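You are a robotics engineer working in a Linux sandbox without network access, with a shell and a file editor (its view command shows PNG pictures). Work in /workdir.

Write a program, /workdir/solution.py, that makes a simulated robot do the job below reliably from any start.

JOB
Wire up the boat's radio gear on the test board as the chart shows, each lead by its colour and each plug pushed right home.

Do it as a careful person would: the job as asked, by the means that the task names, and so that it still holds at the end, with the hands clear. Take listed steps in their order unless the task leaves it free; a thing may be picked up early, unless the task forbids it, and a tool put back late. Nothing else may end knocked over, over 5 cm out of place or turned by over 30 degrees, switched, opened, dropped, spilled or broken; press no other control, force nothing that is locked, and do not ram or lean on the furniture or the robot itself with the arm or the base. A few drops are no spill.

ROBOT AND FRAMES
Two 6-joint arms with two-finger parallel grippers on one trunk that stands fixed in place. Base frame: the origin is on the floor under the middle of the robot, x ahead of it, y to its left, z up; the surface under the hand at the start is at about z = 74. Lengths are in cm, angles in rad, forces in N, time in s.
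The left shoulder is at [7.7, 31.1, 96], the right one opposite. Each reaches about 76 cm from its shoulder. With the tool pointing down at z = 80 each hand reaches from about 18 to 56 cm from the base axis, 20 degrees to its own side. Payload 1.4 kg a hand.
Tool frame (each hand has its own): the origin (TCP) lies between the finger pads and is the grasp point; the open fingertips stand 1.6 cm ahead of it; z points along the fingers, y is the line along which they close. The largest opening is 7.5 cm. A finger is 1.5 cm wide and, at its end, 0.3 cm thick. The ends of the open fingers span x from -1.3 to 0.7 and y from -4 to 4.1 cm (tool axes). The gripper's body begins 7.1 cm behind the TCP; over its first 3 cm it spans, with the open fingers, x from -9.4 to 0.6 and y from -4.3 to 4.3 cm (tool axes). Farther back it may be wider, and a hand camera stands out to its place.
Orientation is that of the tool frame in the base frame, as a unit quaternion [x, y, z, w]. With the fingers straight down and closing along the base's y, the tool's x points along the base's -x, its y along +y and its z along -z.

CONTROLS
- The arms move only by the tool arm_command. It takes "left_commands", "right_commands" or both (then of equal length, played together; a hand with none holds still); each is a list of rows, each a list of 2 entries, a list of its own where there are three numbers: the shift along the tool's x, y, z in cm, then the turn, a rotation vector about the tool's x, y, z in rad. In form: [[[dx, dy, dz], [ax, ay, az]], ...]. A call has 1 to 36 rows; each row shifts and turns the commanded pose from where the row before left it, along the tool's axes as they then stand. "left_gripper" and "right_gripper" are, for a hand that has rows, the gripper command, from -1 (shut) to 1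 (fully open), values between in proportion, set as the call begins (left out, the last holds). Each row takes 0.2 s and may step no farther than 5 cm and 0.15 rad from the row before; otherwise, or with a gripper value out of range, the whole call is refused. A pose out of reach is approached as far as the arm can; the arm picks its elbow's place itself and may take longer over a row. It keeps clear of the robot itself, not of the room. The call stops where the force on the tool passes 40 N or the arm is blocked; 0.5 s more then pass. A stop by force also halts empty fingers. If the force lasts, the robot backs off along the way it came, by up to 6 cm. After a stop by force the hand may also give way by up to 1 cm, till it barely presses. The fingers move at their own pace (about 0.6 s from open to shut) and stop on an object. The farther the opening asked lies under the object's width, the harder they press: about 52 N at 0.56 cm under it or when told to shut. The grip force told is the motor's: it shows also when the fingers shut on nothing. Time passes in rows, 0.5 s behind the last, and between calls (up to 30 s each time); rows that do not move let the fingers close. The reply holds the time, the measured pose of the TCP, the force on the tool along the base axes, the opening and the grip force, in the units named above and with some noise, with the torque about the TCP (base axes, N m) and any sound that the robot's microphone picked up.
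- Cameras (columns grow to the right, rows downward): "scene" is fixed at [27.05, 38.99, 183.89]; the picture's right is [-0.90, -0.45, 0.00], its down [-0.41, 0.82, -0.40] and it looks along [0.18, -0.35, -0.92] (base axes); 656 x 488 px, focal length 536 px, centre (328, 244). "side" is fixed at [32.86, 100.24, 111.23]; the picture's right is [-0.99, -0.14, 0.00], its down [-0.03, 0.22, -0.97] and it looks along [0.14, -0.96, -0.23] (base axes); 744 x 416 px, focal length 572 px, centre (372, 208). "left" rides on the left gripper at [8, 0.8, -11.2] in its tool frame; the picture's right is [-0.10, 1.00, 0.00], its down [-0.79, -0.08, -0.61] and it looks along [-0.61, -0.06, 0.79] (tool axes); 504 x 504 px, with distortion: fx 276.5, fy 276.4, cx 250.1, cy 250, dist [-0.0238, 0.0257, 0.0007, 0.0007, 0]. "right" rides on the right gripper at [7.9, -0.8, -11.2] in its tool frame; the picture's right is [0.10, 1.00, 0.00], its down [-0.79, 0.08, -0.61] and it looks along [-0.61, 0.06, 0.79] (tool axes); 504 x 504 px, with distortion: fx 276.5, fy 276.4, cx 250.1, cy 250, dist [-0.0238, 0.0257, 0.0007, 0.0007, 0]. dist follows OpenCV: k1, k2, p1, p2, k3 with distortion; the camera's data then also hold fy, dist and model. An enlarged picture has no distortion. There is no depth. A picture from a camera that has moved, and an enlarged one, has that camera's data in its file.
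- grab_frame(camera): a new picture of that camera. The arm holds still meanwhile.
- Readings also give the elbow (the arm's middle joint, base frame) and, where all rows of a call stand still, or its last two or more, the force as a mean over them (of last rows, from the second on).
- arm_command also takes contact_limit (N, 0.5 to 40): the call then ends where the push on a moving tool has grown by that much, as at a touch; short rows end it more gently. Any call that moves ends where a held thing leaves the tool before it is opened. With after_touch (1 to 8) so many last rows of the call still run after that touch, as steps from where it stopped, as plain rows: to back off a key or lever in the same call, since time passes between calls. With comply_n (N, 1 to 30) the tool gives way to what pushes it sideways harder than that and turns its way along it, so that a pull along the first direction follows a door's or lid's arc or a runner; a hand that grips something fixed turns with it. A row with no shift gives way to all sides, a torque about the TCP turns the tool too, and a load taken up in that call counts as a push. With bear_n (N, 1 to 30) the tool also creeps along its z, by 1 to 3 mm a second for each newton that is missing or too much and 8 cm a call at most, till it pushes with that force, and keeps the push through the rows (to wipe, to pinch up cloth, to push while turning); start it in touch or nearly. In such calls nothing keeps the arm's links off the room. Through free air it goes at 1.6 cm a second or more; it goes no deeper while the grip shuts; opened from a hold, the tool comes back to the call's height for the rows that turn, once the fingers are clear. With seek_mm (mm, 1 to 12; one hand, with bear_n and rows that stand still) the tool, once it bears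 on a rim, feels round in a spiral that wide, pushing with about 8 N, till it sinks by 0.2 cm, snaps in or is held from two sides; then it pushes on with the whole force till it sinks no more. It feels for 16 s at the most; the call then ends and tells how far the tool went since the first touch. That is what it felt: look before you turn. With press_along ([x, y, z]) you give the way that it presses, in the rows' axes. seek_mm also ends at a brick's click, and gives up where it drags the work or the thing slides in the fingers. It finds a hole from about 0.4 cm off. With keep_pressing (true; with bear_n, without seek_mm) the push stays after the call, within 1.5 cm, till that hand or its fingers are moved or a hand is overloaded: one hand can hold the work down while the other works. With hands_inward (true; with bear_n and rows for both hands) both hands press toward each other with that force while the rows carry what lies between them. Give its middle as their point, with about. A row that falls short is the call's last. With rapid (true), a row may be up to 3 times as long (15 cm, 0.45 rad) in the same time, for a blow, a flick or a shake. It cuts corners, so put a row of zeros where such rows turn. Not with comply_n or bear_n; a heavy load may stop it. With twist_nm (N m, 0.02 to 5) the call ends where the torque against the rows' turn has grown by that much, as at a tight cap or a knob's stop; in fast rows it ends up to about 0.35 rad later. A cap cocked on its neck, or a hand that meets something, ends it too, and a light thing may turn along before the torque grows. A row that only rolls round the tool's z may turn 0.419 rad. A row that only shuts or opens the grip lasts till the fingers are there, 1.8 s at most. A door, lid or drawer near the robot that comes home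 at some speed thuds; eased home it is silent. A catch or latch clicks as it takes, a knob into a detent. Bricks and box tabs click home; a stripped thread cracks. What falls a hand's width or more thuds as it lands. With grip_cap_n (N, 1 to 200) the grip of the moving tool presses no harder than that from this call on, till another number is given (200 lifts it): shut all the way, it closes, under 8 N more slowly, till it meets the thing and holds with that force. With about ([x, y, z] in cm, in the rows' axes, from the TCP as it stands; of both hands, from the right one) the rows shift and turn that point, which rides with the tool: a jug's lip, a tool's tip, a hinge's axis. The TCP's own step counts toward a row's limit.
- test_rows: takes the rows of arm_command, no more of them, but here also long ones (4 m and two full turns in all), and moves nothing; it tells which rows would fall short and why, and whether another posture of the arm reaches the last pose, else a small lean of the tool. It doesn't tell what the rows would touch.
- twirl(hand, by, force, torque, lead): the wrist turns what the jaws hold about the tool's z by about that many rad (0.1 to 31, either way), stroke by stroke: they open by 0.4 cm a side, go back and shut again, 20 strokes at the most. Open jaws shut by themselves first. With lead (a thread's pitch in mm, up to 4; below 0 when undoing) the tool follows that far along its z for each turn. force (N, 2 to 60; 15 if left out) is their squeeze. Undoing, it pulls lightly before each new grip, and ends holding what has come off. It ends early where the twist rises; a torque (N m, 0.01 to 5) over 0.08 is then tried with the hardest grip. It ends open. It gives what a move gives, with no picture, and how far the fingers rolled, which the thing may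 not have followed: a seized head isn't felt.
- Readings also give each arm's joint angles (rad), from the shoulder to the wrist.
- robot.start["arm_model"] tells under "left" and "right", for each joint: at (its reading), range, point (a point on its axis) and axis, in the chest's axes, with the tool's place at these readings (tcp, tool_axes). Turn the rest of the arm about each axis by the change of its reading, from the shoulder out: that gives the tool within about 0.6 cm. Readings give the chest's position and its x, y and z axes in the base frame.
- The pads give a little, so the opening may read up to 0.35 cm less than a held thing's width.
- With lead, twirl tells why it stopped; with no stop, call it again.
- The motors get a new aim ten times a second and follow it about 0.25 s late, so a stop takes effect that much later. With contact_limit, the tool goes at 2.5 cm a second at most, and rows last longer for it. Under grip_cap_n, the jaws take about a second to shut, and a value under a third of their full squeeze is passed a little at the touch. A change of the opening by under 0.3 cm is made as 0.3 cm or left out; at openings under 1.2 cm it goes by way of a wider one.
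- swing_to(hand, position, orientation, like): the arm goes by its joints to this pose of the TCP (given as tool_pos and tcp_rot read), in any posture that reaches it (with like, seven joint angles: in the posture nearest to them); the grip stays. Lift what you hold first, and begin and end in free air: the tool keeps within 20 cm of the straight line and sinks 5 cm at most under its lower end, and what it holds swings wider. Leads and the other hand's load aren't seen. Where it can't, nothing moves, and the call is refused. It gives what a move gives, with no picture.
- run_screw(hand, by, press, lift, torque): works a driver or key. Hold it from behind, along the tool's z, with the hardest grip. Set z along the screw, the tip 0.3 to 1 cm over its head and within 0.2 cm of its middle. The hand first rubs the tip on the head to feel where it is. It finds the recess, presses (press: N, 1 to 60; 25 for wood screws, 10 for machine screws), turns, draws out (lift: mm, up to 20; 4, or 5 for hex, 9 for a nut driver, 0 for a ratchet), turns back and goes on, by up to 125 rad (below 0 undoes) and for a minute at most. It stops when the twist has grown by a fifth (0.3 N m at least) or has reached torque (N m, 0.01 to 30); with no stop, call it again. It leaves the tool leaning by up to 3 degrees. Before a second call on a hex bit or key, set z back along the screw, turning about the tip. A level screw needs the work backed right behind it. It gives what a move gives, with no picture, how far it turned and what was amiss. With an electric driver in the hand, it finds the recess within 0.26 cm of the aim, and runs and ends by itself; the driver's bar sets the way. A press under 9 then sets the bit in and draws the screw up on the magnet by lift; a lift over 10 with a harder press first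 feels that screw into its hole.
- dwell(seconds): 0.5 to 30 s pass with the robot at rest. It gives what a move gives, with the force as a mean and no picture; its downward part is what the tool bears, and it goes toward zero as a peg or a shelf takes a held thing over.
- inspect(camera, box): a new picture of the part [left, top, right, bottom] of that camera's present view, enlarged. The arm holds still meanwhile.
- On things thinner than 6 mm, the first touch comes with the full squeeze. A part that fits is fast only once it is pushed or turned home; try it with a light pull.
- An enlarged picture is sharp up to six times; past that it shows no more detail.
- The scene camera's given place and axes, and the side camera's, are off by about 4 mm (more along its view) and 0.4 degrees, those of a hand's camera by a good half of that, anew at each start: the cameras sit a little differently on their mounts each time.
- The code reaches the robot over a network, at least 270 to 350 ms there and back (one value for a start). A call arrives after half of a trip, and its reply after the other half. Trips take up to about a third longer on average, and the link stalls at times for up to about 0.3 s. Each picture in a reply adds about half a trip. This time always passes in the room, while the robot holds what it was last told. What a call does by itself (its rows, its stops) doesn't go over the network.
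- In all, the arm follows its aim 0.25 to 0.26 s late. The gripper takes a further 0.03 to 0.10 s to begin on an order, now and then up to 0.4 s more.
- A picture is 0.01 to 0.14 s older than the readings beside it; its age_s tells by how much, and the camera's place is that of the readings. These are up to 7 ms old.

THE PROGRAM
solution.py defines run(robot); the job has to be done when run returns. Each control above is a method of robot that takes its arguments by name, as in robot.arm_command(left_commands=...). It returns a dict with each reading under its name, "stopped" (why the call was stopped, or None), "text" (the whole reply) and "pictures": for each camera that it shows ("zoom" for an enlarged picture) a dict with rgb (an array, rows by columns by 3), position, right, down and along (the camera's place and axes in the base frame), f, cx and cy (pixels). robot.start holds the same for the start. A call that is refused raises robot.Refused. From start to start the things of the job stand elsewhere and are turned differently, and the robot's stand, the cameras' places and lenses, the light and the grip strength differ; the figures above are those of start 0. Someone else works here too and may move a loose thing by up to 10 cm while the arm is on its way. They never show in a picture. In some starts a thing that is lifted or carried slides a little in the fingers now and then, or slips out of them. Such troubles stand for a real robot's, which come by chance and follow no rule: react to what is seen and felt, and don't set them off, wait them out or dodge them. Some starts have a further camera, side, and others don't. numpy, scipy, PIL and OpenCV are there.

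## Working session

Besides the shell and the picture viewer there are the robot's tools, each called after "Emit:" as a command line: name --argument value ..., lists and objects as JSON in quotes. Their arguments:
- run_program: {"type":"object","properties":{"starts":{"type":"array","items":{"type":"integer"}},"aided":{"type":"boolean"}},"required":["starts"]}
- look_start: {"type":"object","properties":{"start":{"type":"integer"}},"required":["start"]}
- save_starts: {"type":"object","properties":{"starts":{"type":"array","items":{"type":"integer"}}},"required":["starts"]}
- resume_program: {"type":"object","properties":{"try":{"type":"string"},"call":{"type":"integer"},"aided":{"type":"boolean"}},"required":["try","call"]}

Start 0 reads:
time_s: 0.0
left_tool_pos: [26.58, 46.16, 97.7]
left_tcp_rot: [-0.006, 1.0, 0.003, -0.009]
left_contact_force: [-0.4, 0.1, -0.8]
left_ft_torque: [0.0, -0.01, 0.03]
left_grip_width: 7.5
left_grasp_force: 0.1
left_joint angles: [-0.567, 0.108, 0.0, 1.726, 1.319, 1.585, -0.555]
left_elbow: [10.09, 32.6, 122.19]
right_tool_pos: [31.25, -12.1, 98.06]
right_tcp_rot: [-0.008, 1.0, 0.001, 0.007]
right_contact_force: [0.1, 0.4, 0.6]
right_ft_torque: [-0.03, 0.01, -0.01]
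right_grip_width: 7.5
right_grasp_force: 0.1
right_joint angles: [0.548, 0.274, 0.0, 1.508, 1.347, 1.578, 0.532]
right_elbow: [13.81, -25.19, 121.41]
chest position: [0.01, -0.0, 95.99]
chest axes: [[1.0, 0.0, 0.0], [0.0, 1.0, 0.0], [0.0, 0.0, 1.0]]
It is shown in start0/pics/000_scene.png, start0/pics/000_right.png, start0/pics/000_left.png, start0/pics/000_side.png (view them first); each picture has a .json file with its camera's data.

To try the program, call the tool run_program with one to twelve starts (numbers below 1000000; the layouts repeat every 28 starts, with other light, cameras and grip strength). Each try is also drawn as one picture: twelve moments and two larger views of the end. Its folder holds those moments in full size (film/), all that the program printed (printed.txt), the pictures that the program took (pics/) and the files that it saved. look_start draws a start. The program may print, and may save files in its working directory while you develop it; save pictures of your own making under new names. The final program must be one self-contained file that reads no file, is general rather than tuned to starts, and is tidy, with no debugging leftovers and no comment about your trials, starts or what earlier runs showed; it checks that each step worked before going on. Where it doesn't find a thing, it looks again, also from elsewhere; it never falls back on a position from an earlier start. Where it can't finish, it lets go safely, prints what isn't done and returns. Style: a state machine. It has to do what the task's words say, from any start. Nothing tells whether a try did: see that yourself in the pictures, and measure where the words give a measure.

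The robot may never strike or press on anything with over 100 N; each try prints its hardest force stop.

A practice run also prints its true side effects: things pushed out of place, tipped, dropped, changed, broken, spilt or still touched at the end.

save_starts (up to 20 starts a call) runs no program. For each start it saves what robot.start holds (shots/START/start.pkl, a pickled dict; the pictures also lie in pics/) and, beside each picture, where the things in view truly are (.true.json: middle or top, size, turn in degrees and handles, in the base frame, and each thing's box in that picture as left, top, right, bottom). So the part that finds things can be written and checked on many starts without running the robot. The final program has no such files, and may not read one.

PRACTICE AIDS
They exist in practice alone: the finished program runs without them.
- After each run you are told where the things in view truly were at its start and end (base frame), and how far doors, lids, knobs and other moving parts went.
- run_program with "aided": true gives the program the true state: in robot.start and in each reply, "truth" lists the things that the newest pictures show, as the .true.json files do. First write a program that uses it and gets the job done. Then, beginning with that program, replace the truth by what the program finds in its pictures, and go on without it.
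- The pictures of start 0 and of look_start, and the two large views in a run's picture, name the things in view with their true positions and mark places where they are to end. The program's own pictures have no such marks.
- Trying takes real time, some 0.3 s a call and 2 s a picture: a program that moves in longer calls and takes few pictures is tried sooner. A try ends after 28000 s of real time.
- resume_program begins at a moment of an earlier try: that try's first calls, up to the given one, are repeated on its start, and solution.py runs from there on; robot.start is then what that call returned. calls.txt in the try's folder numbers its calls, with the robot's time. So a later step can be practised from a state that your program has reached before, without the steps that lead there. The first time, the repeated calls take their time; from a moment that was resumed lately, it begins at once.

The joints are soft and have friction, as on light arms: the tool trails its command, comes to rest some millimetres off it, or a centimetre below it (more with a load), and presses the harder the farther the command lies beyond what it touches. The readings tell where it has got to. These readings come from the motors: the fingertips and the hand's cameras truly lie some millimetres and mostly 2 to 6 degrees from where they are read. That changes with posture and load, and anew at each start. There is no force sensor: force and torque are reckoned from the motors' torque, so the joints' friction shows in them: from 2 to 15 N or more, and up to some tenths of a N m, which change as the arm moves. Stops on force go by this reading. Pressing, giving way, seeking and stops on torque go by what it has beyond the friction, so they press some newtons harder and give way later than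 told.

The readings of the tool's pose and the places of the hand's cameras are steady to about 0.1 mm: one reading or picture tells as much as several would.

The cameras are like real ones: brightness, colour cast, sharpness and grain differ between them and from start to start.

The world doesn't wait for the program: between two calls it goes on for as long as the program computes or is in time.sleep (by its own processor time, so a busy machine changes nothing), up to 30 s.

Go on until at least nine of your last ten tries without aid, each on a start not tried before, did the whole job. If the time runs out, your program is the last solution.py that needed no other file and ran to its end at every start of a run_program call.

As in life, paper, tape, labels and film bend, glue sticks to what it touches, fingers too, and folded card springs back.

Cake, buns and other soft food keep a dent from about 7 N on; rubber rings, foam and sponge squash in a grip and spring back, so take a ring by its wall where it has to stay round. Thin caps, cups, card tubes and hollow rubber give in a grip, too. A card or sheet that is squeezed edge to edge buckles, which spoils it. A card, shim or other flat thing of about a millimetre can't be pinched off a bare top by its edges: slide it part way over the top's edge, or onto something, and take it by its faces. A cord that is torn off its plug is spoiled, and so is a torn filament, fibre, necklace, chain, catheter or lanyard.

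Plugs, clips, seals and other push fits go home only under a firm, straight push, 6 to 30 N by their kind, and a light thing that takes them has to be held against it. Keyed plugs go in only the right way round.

```bash
cd /workdir && ls -laR . | head -60 && cat start0/pics/*.json | head -150; nproc; free -g; python3 -V
```

```text
.:
total 16
drwxr-xr-x  4 agent agent 4096 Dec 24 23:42 .
drwxr-xr-x 22 root  root  4096 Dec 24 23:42 ..
drwxr-xr-x  2 agent agent 4096 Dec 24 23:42 pics
drwxr-xr-x  3 agent agent 4096 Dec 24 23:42 start0

./pics:
total 8
drwxr-xr-x 2 agent agent 4096 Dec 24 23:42 .
drwxr-xr-x 4 agent agent 4096 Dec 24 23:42 ..

./start0:
total 12
drwxr-xr-x 3 agent agent 4096 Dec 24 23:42 .
drwxr-xr-x 4 agent agent 4096 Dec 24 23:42 ..
drwxr-xr-x 2 agent agent 4096 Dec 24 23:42 pics

./start0/pics:
total 1560
drwxr-xr-x 2 agent agent   4096 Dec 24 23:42 .
drwxr-xr-x 3 agent agent   4096 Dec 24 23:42 ..
-rw-r--r-- 1 agent agent    273 Jan  1  1970 000_left.json
-rw-r--r-- 1 agent agent 311095 Jan  1  1970 000_left.png
-rw-r--r-- 1 agent agent    273 Jan  1  1970 000_right.json
-rw-r--r-- 1 agent agent 335762 Jan  1  1970 000_right.png
-rw-r--r-- 1 agent agent    196 Jan  1  1970 000_scene.json
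-rw-r--r-- 1 agent agent 515801 Jan  1  1970 000_scene.png
-rw-r--r-- 1 agent agent    197 Jan  1  1970 000_side.json
-rw-r--r-- 1 agent agent 409551 Jan  1  1970 000_side.png
{"position": [18.73, 46.8, 109.04], "right": [0.0872, 0.9962, 0.0046], "down": [0.7989, -0.0727, 0.5971], "along": [0.5951, -0.0485, -0.8022], "f": 276.5, "cx": 250.1, "cy": 250.0, "fy": 276.4, "dist": [-0.0238, 0.0257, 0.0007, 0.0007, 0], "model": "radial", "age_s": 0.02}{"position": [23.25, -13.07, 109.07], "right": [-0.1116, 0.9937, -0.0009], "down": [0.7781, 0.0879, 0.622], "along": [0.6182, 0.0687, -0.783], "f": 276.5, "cx": 250.1, "cy": 250.0, "fy": 276.4, "dist": [-0.0238, 0.0257, 0.0007, 0.0007, 0], "model": "radial", "age_s": 0.02}{"position": [27.05, 38.99, 183.89], "right": [-0.8952, -0.4458, 0.0], "down": [-0.4092, 0.8218, -0.3964], "along": [0.1767, -0.3548, -0.9181], "f": 535.9, "cx": 328.0, "cy": 244.0, "age_s": 0.03}{"position": [32.86, 100.24, 111.23], "right": [-0.9897, -0.1434, 0.0], "down": [-0.0323, 0.2227, -0.9744], "along": [0.1397, -0.9643, -0.225], "f": 571.5, "cx": 372.0, "cy": 208.0, "age_s": 0.051}2
               total        used        free      shared  buff/cache   available
Mem:               3           0           3           0           0           3
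Swap:              0           0           0
Python 3.13.15
```

View /workdir/start0/pics/000_scene.png

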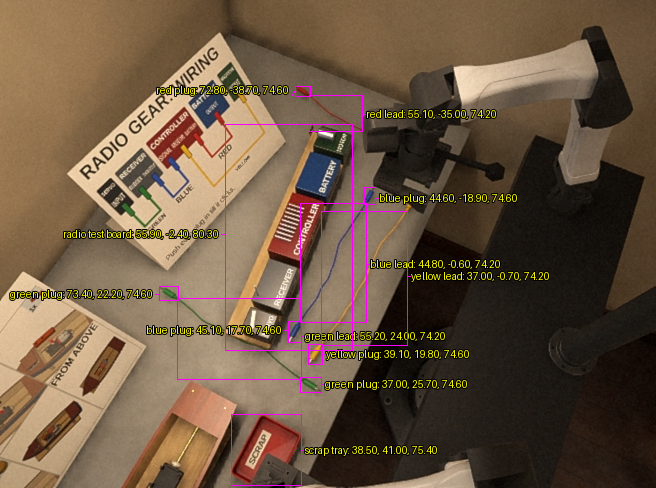

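View /workdir/start0/pics/000_right.png

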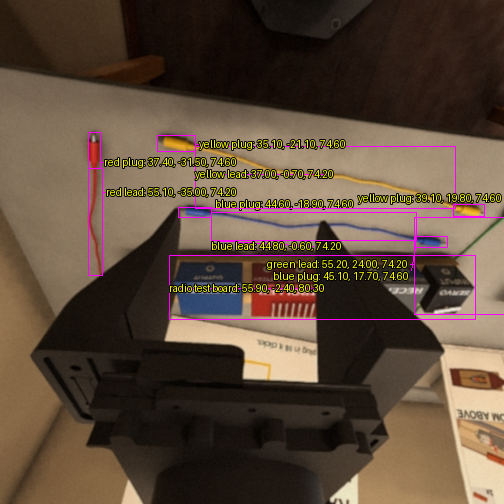

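View /workdir/start0/pics/000_left.png

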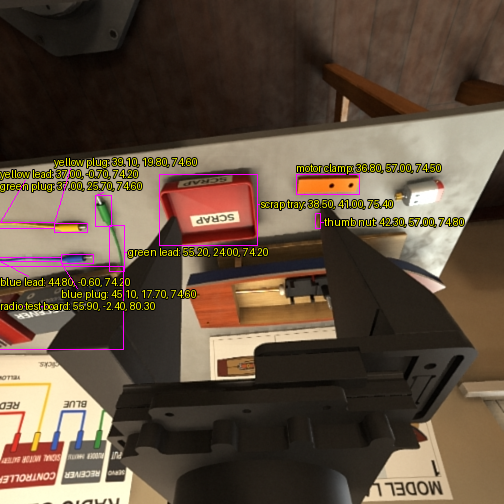

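View /workdir/start0/pics/000_side.png

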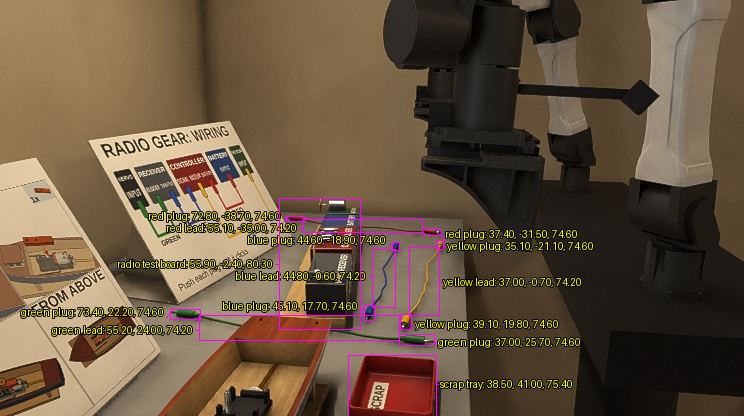

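Emit:
save_starts --starts '[0,1,2,3,4,5,6,7,8,9,10,11,12,13]'

```text
shots/0: start.pkl, pics/000_scene.true.json, pics/000_right.true.json, pics/000_left.true.json, pics/000_side.true.json
shots/1: start.pkl, pics/000_scene.true.json, pics/000_right.true.json, pics/000_left.true.json, pics/000_side.true.json
shots/2: start.pkl, pics/000_scene.true.json, pics/000_right.true.json, pics/000_left.true.json, pics/000_side.true.json
shots/3: start.pkl, pics/000_scene.true.json, pics/000_right.true.json, pics/000_left.true.json, pics/000_side.true.json
shots/4: start.pkl, pics/000_scene.true.json, pics/000_right.true.json, pics/000_left.true.json, pics/000_side.true.json
shots/5: start.pkl, pics/000_scene.true.json, pics/000_right.true.json, pics/000_left.true.json, pics/000_side.true.json
shots/6: start.pkl, pics/000_scene.true.json, pics/000_right.true.json, pics/000_left.true.json, pics/000_side.true.json
shots/7: start.pkl, pics/000_scene.true.json, pics/000_right.true.json, pics/000_left.true.json, pics/000_side.true.json
shots/8: start.pkl, pics/000_scene.true.json, pics/000_right.true.json, pics/000_left.true.json, pics/000_side.true.json
shots/9: start.pkl, pics/000_scene.true.json, pics/000_right.true.json, pics/000_left.true.json, pics/000_side.true.json
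shots/10: start.pkl, pics/000_scene.true.json, pics/000_right.true.json, pics/000_left.true.json, pics/000_side.true.json
shots/11: start.pkl, pics/000_scene.true.json, pics/000_right.true.json, pics/000_left.true.json, pics/000_side.true.json
shots/12: start.pkl, pics/000_scene.true.json, pics/000_right.true.json, pics/000_left.true.json, pics/000_side.true.json
shots/13: start.pkl, pics/000_scene.true.json, pics/000_right.true.json, pics/000_left.true.json, pics/000_side.true.json
```

```bash
cd /workdir && ls -R shots | head -40; cat shots/0/pics/*scene*.true.json; pip list 2>/dev/null
```

```text
shots:
0
1
10
11
12
13
2
3
4
5
6
7
8
9

shots/0:
pics
start.pkl

shots/0/pics:
000_left.json
000_left.png
000_left.true.json
000_right.json
000_right.png
000_right.true.json
000_scene.json
000_scene.png
000_scene.true.json
000_side.json
000_side.png
000_side.true.json

shots/1:
pics
start.pkl

shots/1/pics:
000_left.json
{"time_s": 0.0, "things": [{"name": "green lead", "centre": [55.2, 24.0, 74.2], "corners": [[39.3, 25.5, 74.6], [39.3, 25.5, 74.6], [71.1, 22.4, 74.6], [71.1, 22.4, 74.6]], "top_z": 74.6, "box": [177, 298, 301, 379]}, {"name": "green plug", "centre": [37.0, 25.7, 74.6], "size": [1.2, 1.2, 5.0], "yaw": 85.0, "tilt": 90, "foot_top_z": [74.0, 75.3], "box": [300, 377, 321, 392]}, {"name": "green plug", "centre": [73.4, 22.2, 74.6], "size": [1.2, 1.2, 5.0], "yaw": -96.0, "tilt": 90, "foot_top_z": [74.0, 75.3], "box": [159, 286, 178, 300]}, {"name": "blue lead", "centre": [44.8, -0.6, 74.2], "corners": [[45.0, 15.4, 74.6], [45.0, 15.4, 74.6], [44.6, -16.6, 74.6], [44.6, -16.6, 74.6]], "top_z": 74.6, "box": [300, 203, 366, 322]}, {"name": "blue plug", "centre": [45.1, 17.7, 74.6], "size": [1.2, 1.2, 5.0], "yaw": -1.0, "tilt": 90, "foot_top_z": [74.0, 75.3], "box":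 [288, 321, 301, 342]}, {"name": "blue plug", "centre": [44.6, -18.9, 74.6], "size": [1.2, 1.2, 5.0], "yaw": 179.0, "tilt": 90, "foot_top_z": [74.0, 75.3], "box": [364, 187, 375, 204]}, {"name": "yellow lead", "centre": [37.0, -0.7, 74.2], "corners": [[38.9, 17.8, 74.6], [35.3, -19.1, 74.6], [35.3, -19.1, 74.6], [38.9, 17.8, 74.6]], "top_z": 74.6, "box": [321, 211, 407, 345]}, {"name": "yellow plug", "centre": [39.1, 19.8, 74.6], "size": [1.2, 1.2, 4.6], "yaw": -6.0, "tilt": 90, "foot_top_z": [73.9, 75.3], "box": [308, 344, 322, 364]}, {"name": "yellow plug", "centre": [35.1, -21.1, 74.6], "size": [1.2, 1.2, 4.6], "yaw": 174.0, "tilt": 90, "foot_top_z": [73.9, 75.3]}, {"name": "red lead", "centre": [55.1, -35.0, 74.2], "corners": [[39.4, -31.9, 74.6], [39.4, -31.9, 74.6], [70.8, -38.3, 74.6], [70.8, -38.3, 74.6]], "top_z": 74.6, "box": [309, 95, 362, 131]}, {"name": "red plug", "centre": [37.4, -31.5, 74.6], "size": [1.2, 1.2, 4.6], "yaw": 78.0, "tilt": 90, "foot_top_z": [73.9, 75.3]}, {"name": "red plug", "centre": [72.8, -38.7, 74.6], "size": [1.2, 1.2, 4.6], "yaw": -102.0, "tilt": 90, "foot_top_z": [73.9, 75.3], "box": [295, 86, 310, 96]}, {"name": "scrap tray", "centre": [38.5, 41.0, 75.4], "size": [12.0, 9.0, 2.8], "yaw": -90.0, "tilt": 0, "foot_top_z": [74.0, 76.8], "box": [231, 414, 301, 485]}, {"name": "motor clamp", "centre": [36.8, 57.0, 74.5], "size": [8.0, 2.0, 1.0], "yaw": -95.0, "tilt": 0, "foot_top_z": [74.0, 75.0]}, {"name": "thumb nut", "centre": [42.3, 57.0, 74.8], "size": [2.7, 2.7, 1.6], "yaw": 0.0, "tilt": 0, "foot_top_z": [74.0, 75.6]}, {"name": "radio test board", "centre": [55.9, -2.4, 80.3], "size": [53.0, 10.1, 12.5], "yaw": -83.0, "tilt": 0, "foot_top_z": [74.0, 86.6], "box": [225, 124, 352, 350]}]}
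```

Emit:
save_starts --starts '[14,15,16,17,18,19,20,21,22,23,24,25,26,27]'

```text
shots/14: start.pkl, pics/000_scene.true.json, pics/000_right.true.json, pics/000_left.true.json, pics/000_side.true.json
shots/15: start.pkl, pics/000_scene.true.json, pics/000_right.true.json, pics/000_left.true.json, pics/000_side.true.json
shots/16: start.pkl, pics/000_scene.true.json, pics/000_right.true.json, pics/000_left.true.json, pics/000_side.true.json
shots/17: start.pkl, pics/000_scene.true.json, pics/000_right.true.json, pics/000_left.true.json, pics/000_side.true.json
shots/18: start.pkl, pics/000_scene.true.json, pics/000_right.true.json, pics/000_left.true.json, pics/000_side.true.json
shots/19: start.pkl, pics/000_scene.true.json, pics/000_right.true.json, pics/000_left.true.json, pics/000_side.true.json
shots/20: start.pkl, pics/000_scene.true.json, pics/000_right.true.json, pics/000_left.true.json, pics/000_side.true.json
shots/21: start.pkl, pics/000_scene.true.json, pics/000_right.true.json, pics/000_left.true.json, pics/000_side.true.json
shots/22: start.pkl, pics/000_scene.true.json, pics/000_right.true.json, pics/000_left.true.json, pics/000_side.true.json
shots/23: start.pkl, pics/000_scene.true.json, pics/000_right.true.json, pics/000_left.true.json, pics/000_side.true.json
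shots/24: start.pkl, pics/000_scene.true.json, pics/000_right.true.json, pics/000_left.true.json, pics/000_side.true.json
shots/25: start.pkl, pics/000_scene.true.json, pics/000_right.true.json, pics/000_left.true.json, pics/000_side.true.json
shots/26: start.pkl, pics/000_scene.true.json, pics/000_right.true.json, pics/000_left.true.json, pics/000_side.true.json
shots/27: start.pkl, pics/000_scene.true.json, pics/000_right.true.json, pics/000_left.true.json, pics/000_side.true.json
```

```bash
cd /workdir && cat > /tmp/a.py <<'E'
import pickle, json, numpy as np
from PIL import Image
s=pickle.load(open('shots/0/start.pkl','rb'))
for k,v in s.items():
    if k=='pictures':
        for c,p in v.items(): print(c,{a:(b if a!='rgb' else b.shape) for a,b in p.items()})
    else: print(k,':',v)
E
python3 /tmp/a.py; python3 -c "
import numpy,scipy,cv2,PIL;print(numpy.__version__,scipy.__version__,cv2.__version__,PIL.__version__)"; python3 -c "import matplotlib; print('mpl')"; python3 -c "import torch"; python3 -c "import sklearn"; which gcc
```

```text
stopped : None
text : time_s: 0.0
left_tool_pos: [26.58, 46.16, 97.7]
left_tcp_rot: [-0.006, 1.0, 0.003, -0.009]
left_contact_force: [-0.4, 0.1, -0.8]
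left_ft_torque: [0.0, -0.01, 0.03]
left_grip_width: 7.5
left_grasp_force: 0.1
left_joint angles: [-0.567, 0.108, 0.0, 1.726, 1.319, 1.585, -0.555]
left_elbow: [10.09, 32.6, 122.19]
right_tool_pos: [31.25, -12.1, 98.06]
right_tcp_rot: [-0.008, 1.0, 0.001, 0.007]
right_contact_force: [0.1, 0.4, 0.6]
right_ft_torque: [-0.03, 0.01, -0.01]
right_grip_width: 7.5
right_grasp_force: 0.1
right_joint angles: [0.548, 0.274, 0.0, 1.508, 1.347, 1.578, 0.532]
right_elbow: [13.81, -25.19, 121.41]
chest position: [0.01, -0.0, 95.99]
chest axes: [[1.0, 0.0, 0.0], [0.0, 1.0, 0.0], [0.0, 0.0, 1.0]]
time_s : 0.0
left_tool_pos : [26.58, 46.16, 97.7]
left_tcp_rot : [-0.006, 1.0, 0.003, -0.009]
left_contact_force : [-0.4, 0.1, -0.8]
left_ft_torque : [0.0, -0.01, 0.03]
left_grip_width : 7.5
left_grasp_force : 0.1
left_joint angles : [-0.567, 0.108, 0.0, 1.726, 1.319, 1.585, -0.555]
left_elbow : [10.09, 32.6, 122.19]
right_tool_pos : [31.25, -12.1, 98.06]
right_tcp_rot : [-0.008, 1.0, 0.001, 0.007]
right_contact_force : [0.1, 0.4, 0.6]
right_ft_torque : [-0.03, 0.01, -0.01]
right_grip_width : 7.5
right_grasp_force : 0.1
right_joint angles : [0.548, 0.274, 0.0, 1.508, 1.347, 1.578, 0.532]
right_elbow : [13.81, -25.19, 121.41]
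chest position : [0.01, -0.0, 95.99]
chest axes : [[1.0, 0.0, 0.0], [0.0, 1.0, 0.0], [0.0, 0.0, 1.0]]
scene {'position': array([ 27.05,  38.99, 183.89]), 'right': array([-0.8952, -0.4458,  0.    ]), 'down': array([-0.4092,  0.8218, -0.3964]), 'along': array([ 0.1767, -0.3548, -0.9181]), 'f': 535.9, 'cx': 328.0, 'cy': 244.0, 'age_s': 0.03, 'rgb': (488, 656, 3)}
right {'position': array([ 23.25, -13.07, 109.07]), 'right': array([-1.116e-01,  9.937e-01, -9.000e-04]), 'down': array([0.7781, 0.0879, 0.622 ]), 'along': array([ 0.6182,  0.0687, -0.783 ]), 'f': 276.5, 'cx': 250.1, 'cy': 250.0, 'fy': 276.4, 'dist': array([-0.0238,  0.0257,  0.0007,  0.0007,  0.    ]), 'model': 'radial', 'age_s': 0.02, 'rgb': (504, 504, 3)}
left {'position': array([ 18.73,  46.8 , 109.04]), 'right': array([0.0872, 0.9962, 0.0046]), 'down': array([ 0.7989, -0.0727,  0.5971]), 'along': array([ 0.5951, -0.0485, -0.8022]), 'f': 276.5, 'cx': 250.1, 'cy': 250.0, 'fy': 276.4, 'dist': array([-0.0238,  0.0257,  0.0007,  0.0007,  0.    ]), 'model': 'radial', 'age_s': 0.02, 'rgb': (504, 504, 3)}
side {'position': array([ 32.86, 100.24, 111.23]), 'right': array([-0.9897, -0.1434,  0.    ]), 'down': array([-0.0323,  0.2227, -0.9744]), 'along': array([ 0.1397, -0.9643, -0.225 ]), 'f': 571.5, 'cx': 372.0, 'cy': 208.0, 'age_s': 0.051, 'rgb': (416, 744, 3)}
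arm_model : {'left': {'at': [-0.56688, 0.10751, 0.0, 1.72648, 1.3186, 1.58546, -0.55501], 'range': [[-2.58309, 3.01942], [-1.53589, 2.05949], [0.0, 0.0], [0.03491, 3.05433], [-1.53589, 1.53589], [0.03491, 3.10669], [-2.05949, 2.05949]], 'point': [[6.0, 30.0, -4.09], [7.69, 31.07, 0.0], [7.69, 31.07, 0.0], [10.08, 32.59, 26.25], [31.35, 46.14, 25.67], [34.61, 48.21, 18.22], [31.22, 46.12, 14.74]], 'axis': [[0.0, 0.0, -1.0], [-0.537, 0.8436, 0.0], [0.0, 0.0, 0.0], [-0.537, 0.8436, 0.0], [-0.537, 0.8436, 0.0], [0.8435, 0.537, -0.011], [0.0172, -0.0065, 0.9998]], 'slides': [False, False, False, False, False, False, False], 'tcp': [26.6, 46.15, 1.71], 'tool_axes': [[-0.9998, -0.0118, 0.0171], [-0.0116, 0.9999, 0.0067], [-0.0172, 0.0065, -0.9998]]}, 'right': {'at': [0.54734, 0.27454, 0.0, 1.50762, 1.34687, 1.5769, 0.53198], 'range': [[-2.58309, 3.01942], [-1.53589, 2.05949], [0.0, 0.0], [0.03491, 3.05433], [-1.53589, 1.53589], [0.03491, 3.10669], [-2.05949, 2.05949]], 'point': [[6.0, -30.0, -4.09], [7.71, -28.96, 0.0], [7.71, -28.96, 0.0], [13.82, -25.23, 25.41], [35.35, -12.11, 26.14], [38.8, -10.01, 18.79], [35.48, -12.06, 15.21]], 'axis': [[0.0, 0.0, 1.0], [-0.5204, 0.8539, 0.0], [0.0, 0.0, 0.0], [-0.5204, 0.8539, 0.0], [-0.5204, 0.8539, 0.0], [-0.8539, -0.5203, -0.0125], [0.0139, 0.0013, -0.9999]], 'slides': [False, False, False, False, False, False, False], 'tcp': [31.26, -12.11, 2.05], 'tool_axes': [[-0.9998, -0.0153, -0.0139], [-0.0153, 0.9999, 0.0011], [0.0139, 0.0013, -0.9999]]}}
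2.3.5 1.16.1 4.12.0 12.3.0Traceback (most recent call last):
  File "<string>", line 1, in <module>
    import matplotlib; print('mpl')
    ^^^^^^^^^^^^^^^^^
ModuleNotFoundError: No module named 'matplotlib'
Traceback (most recent call last):
  File "<string>", line 1, in <module>
    import torch
ModuleNotFoundError: No module named 'torch'
Traceback (most recent call last):
  File "<string>", line 1, in <module>
    import sklearn
ModuleNotFoundError: No module named 'sklearn'
which: no gcc in (/usr/local/sbin:/usr/local/bin:/usr/sbin:/usr/bin:/sbin:/bin)
```

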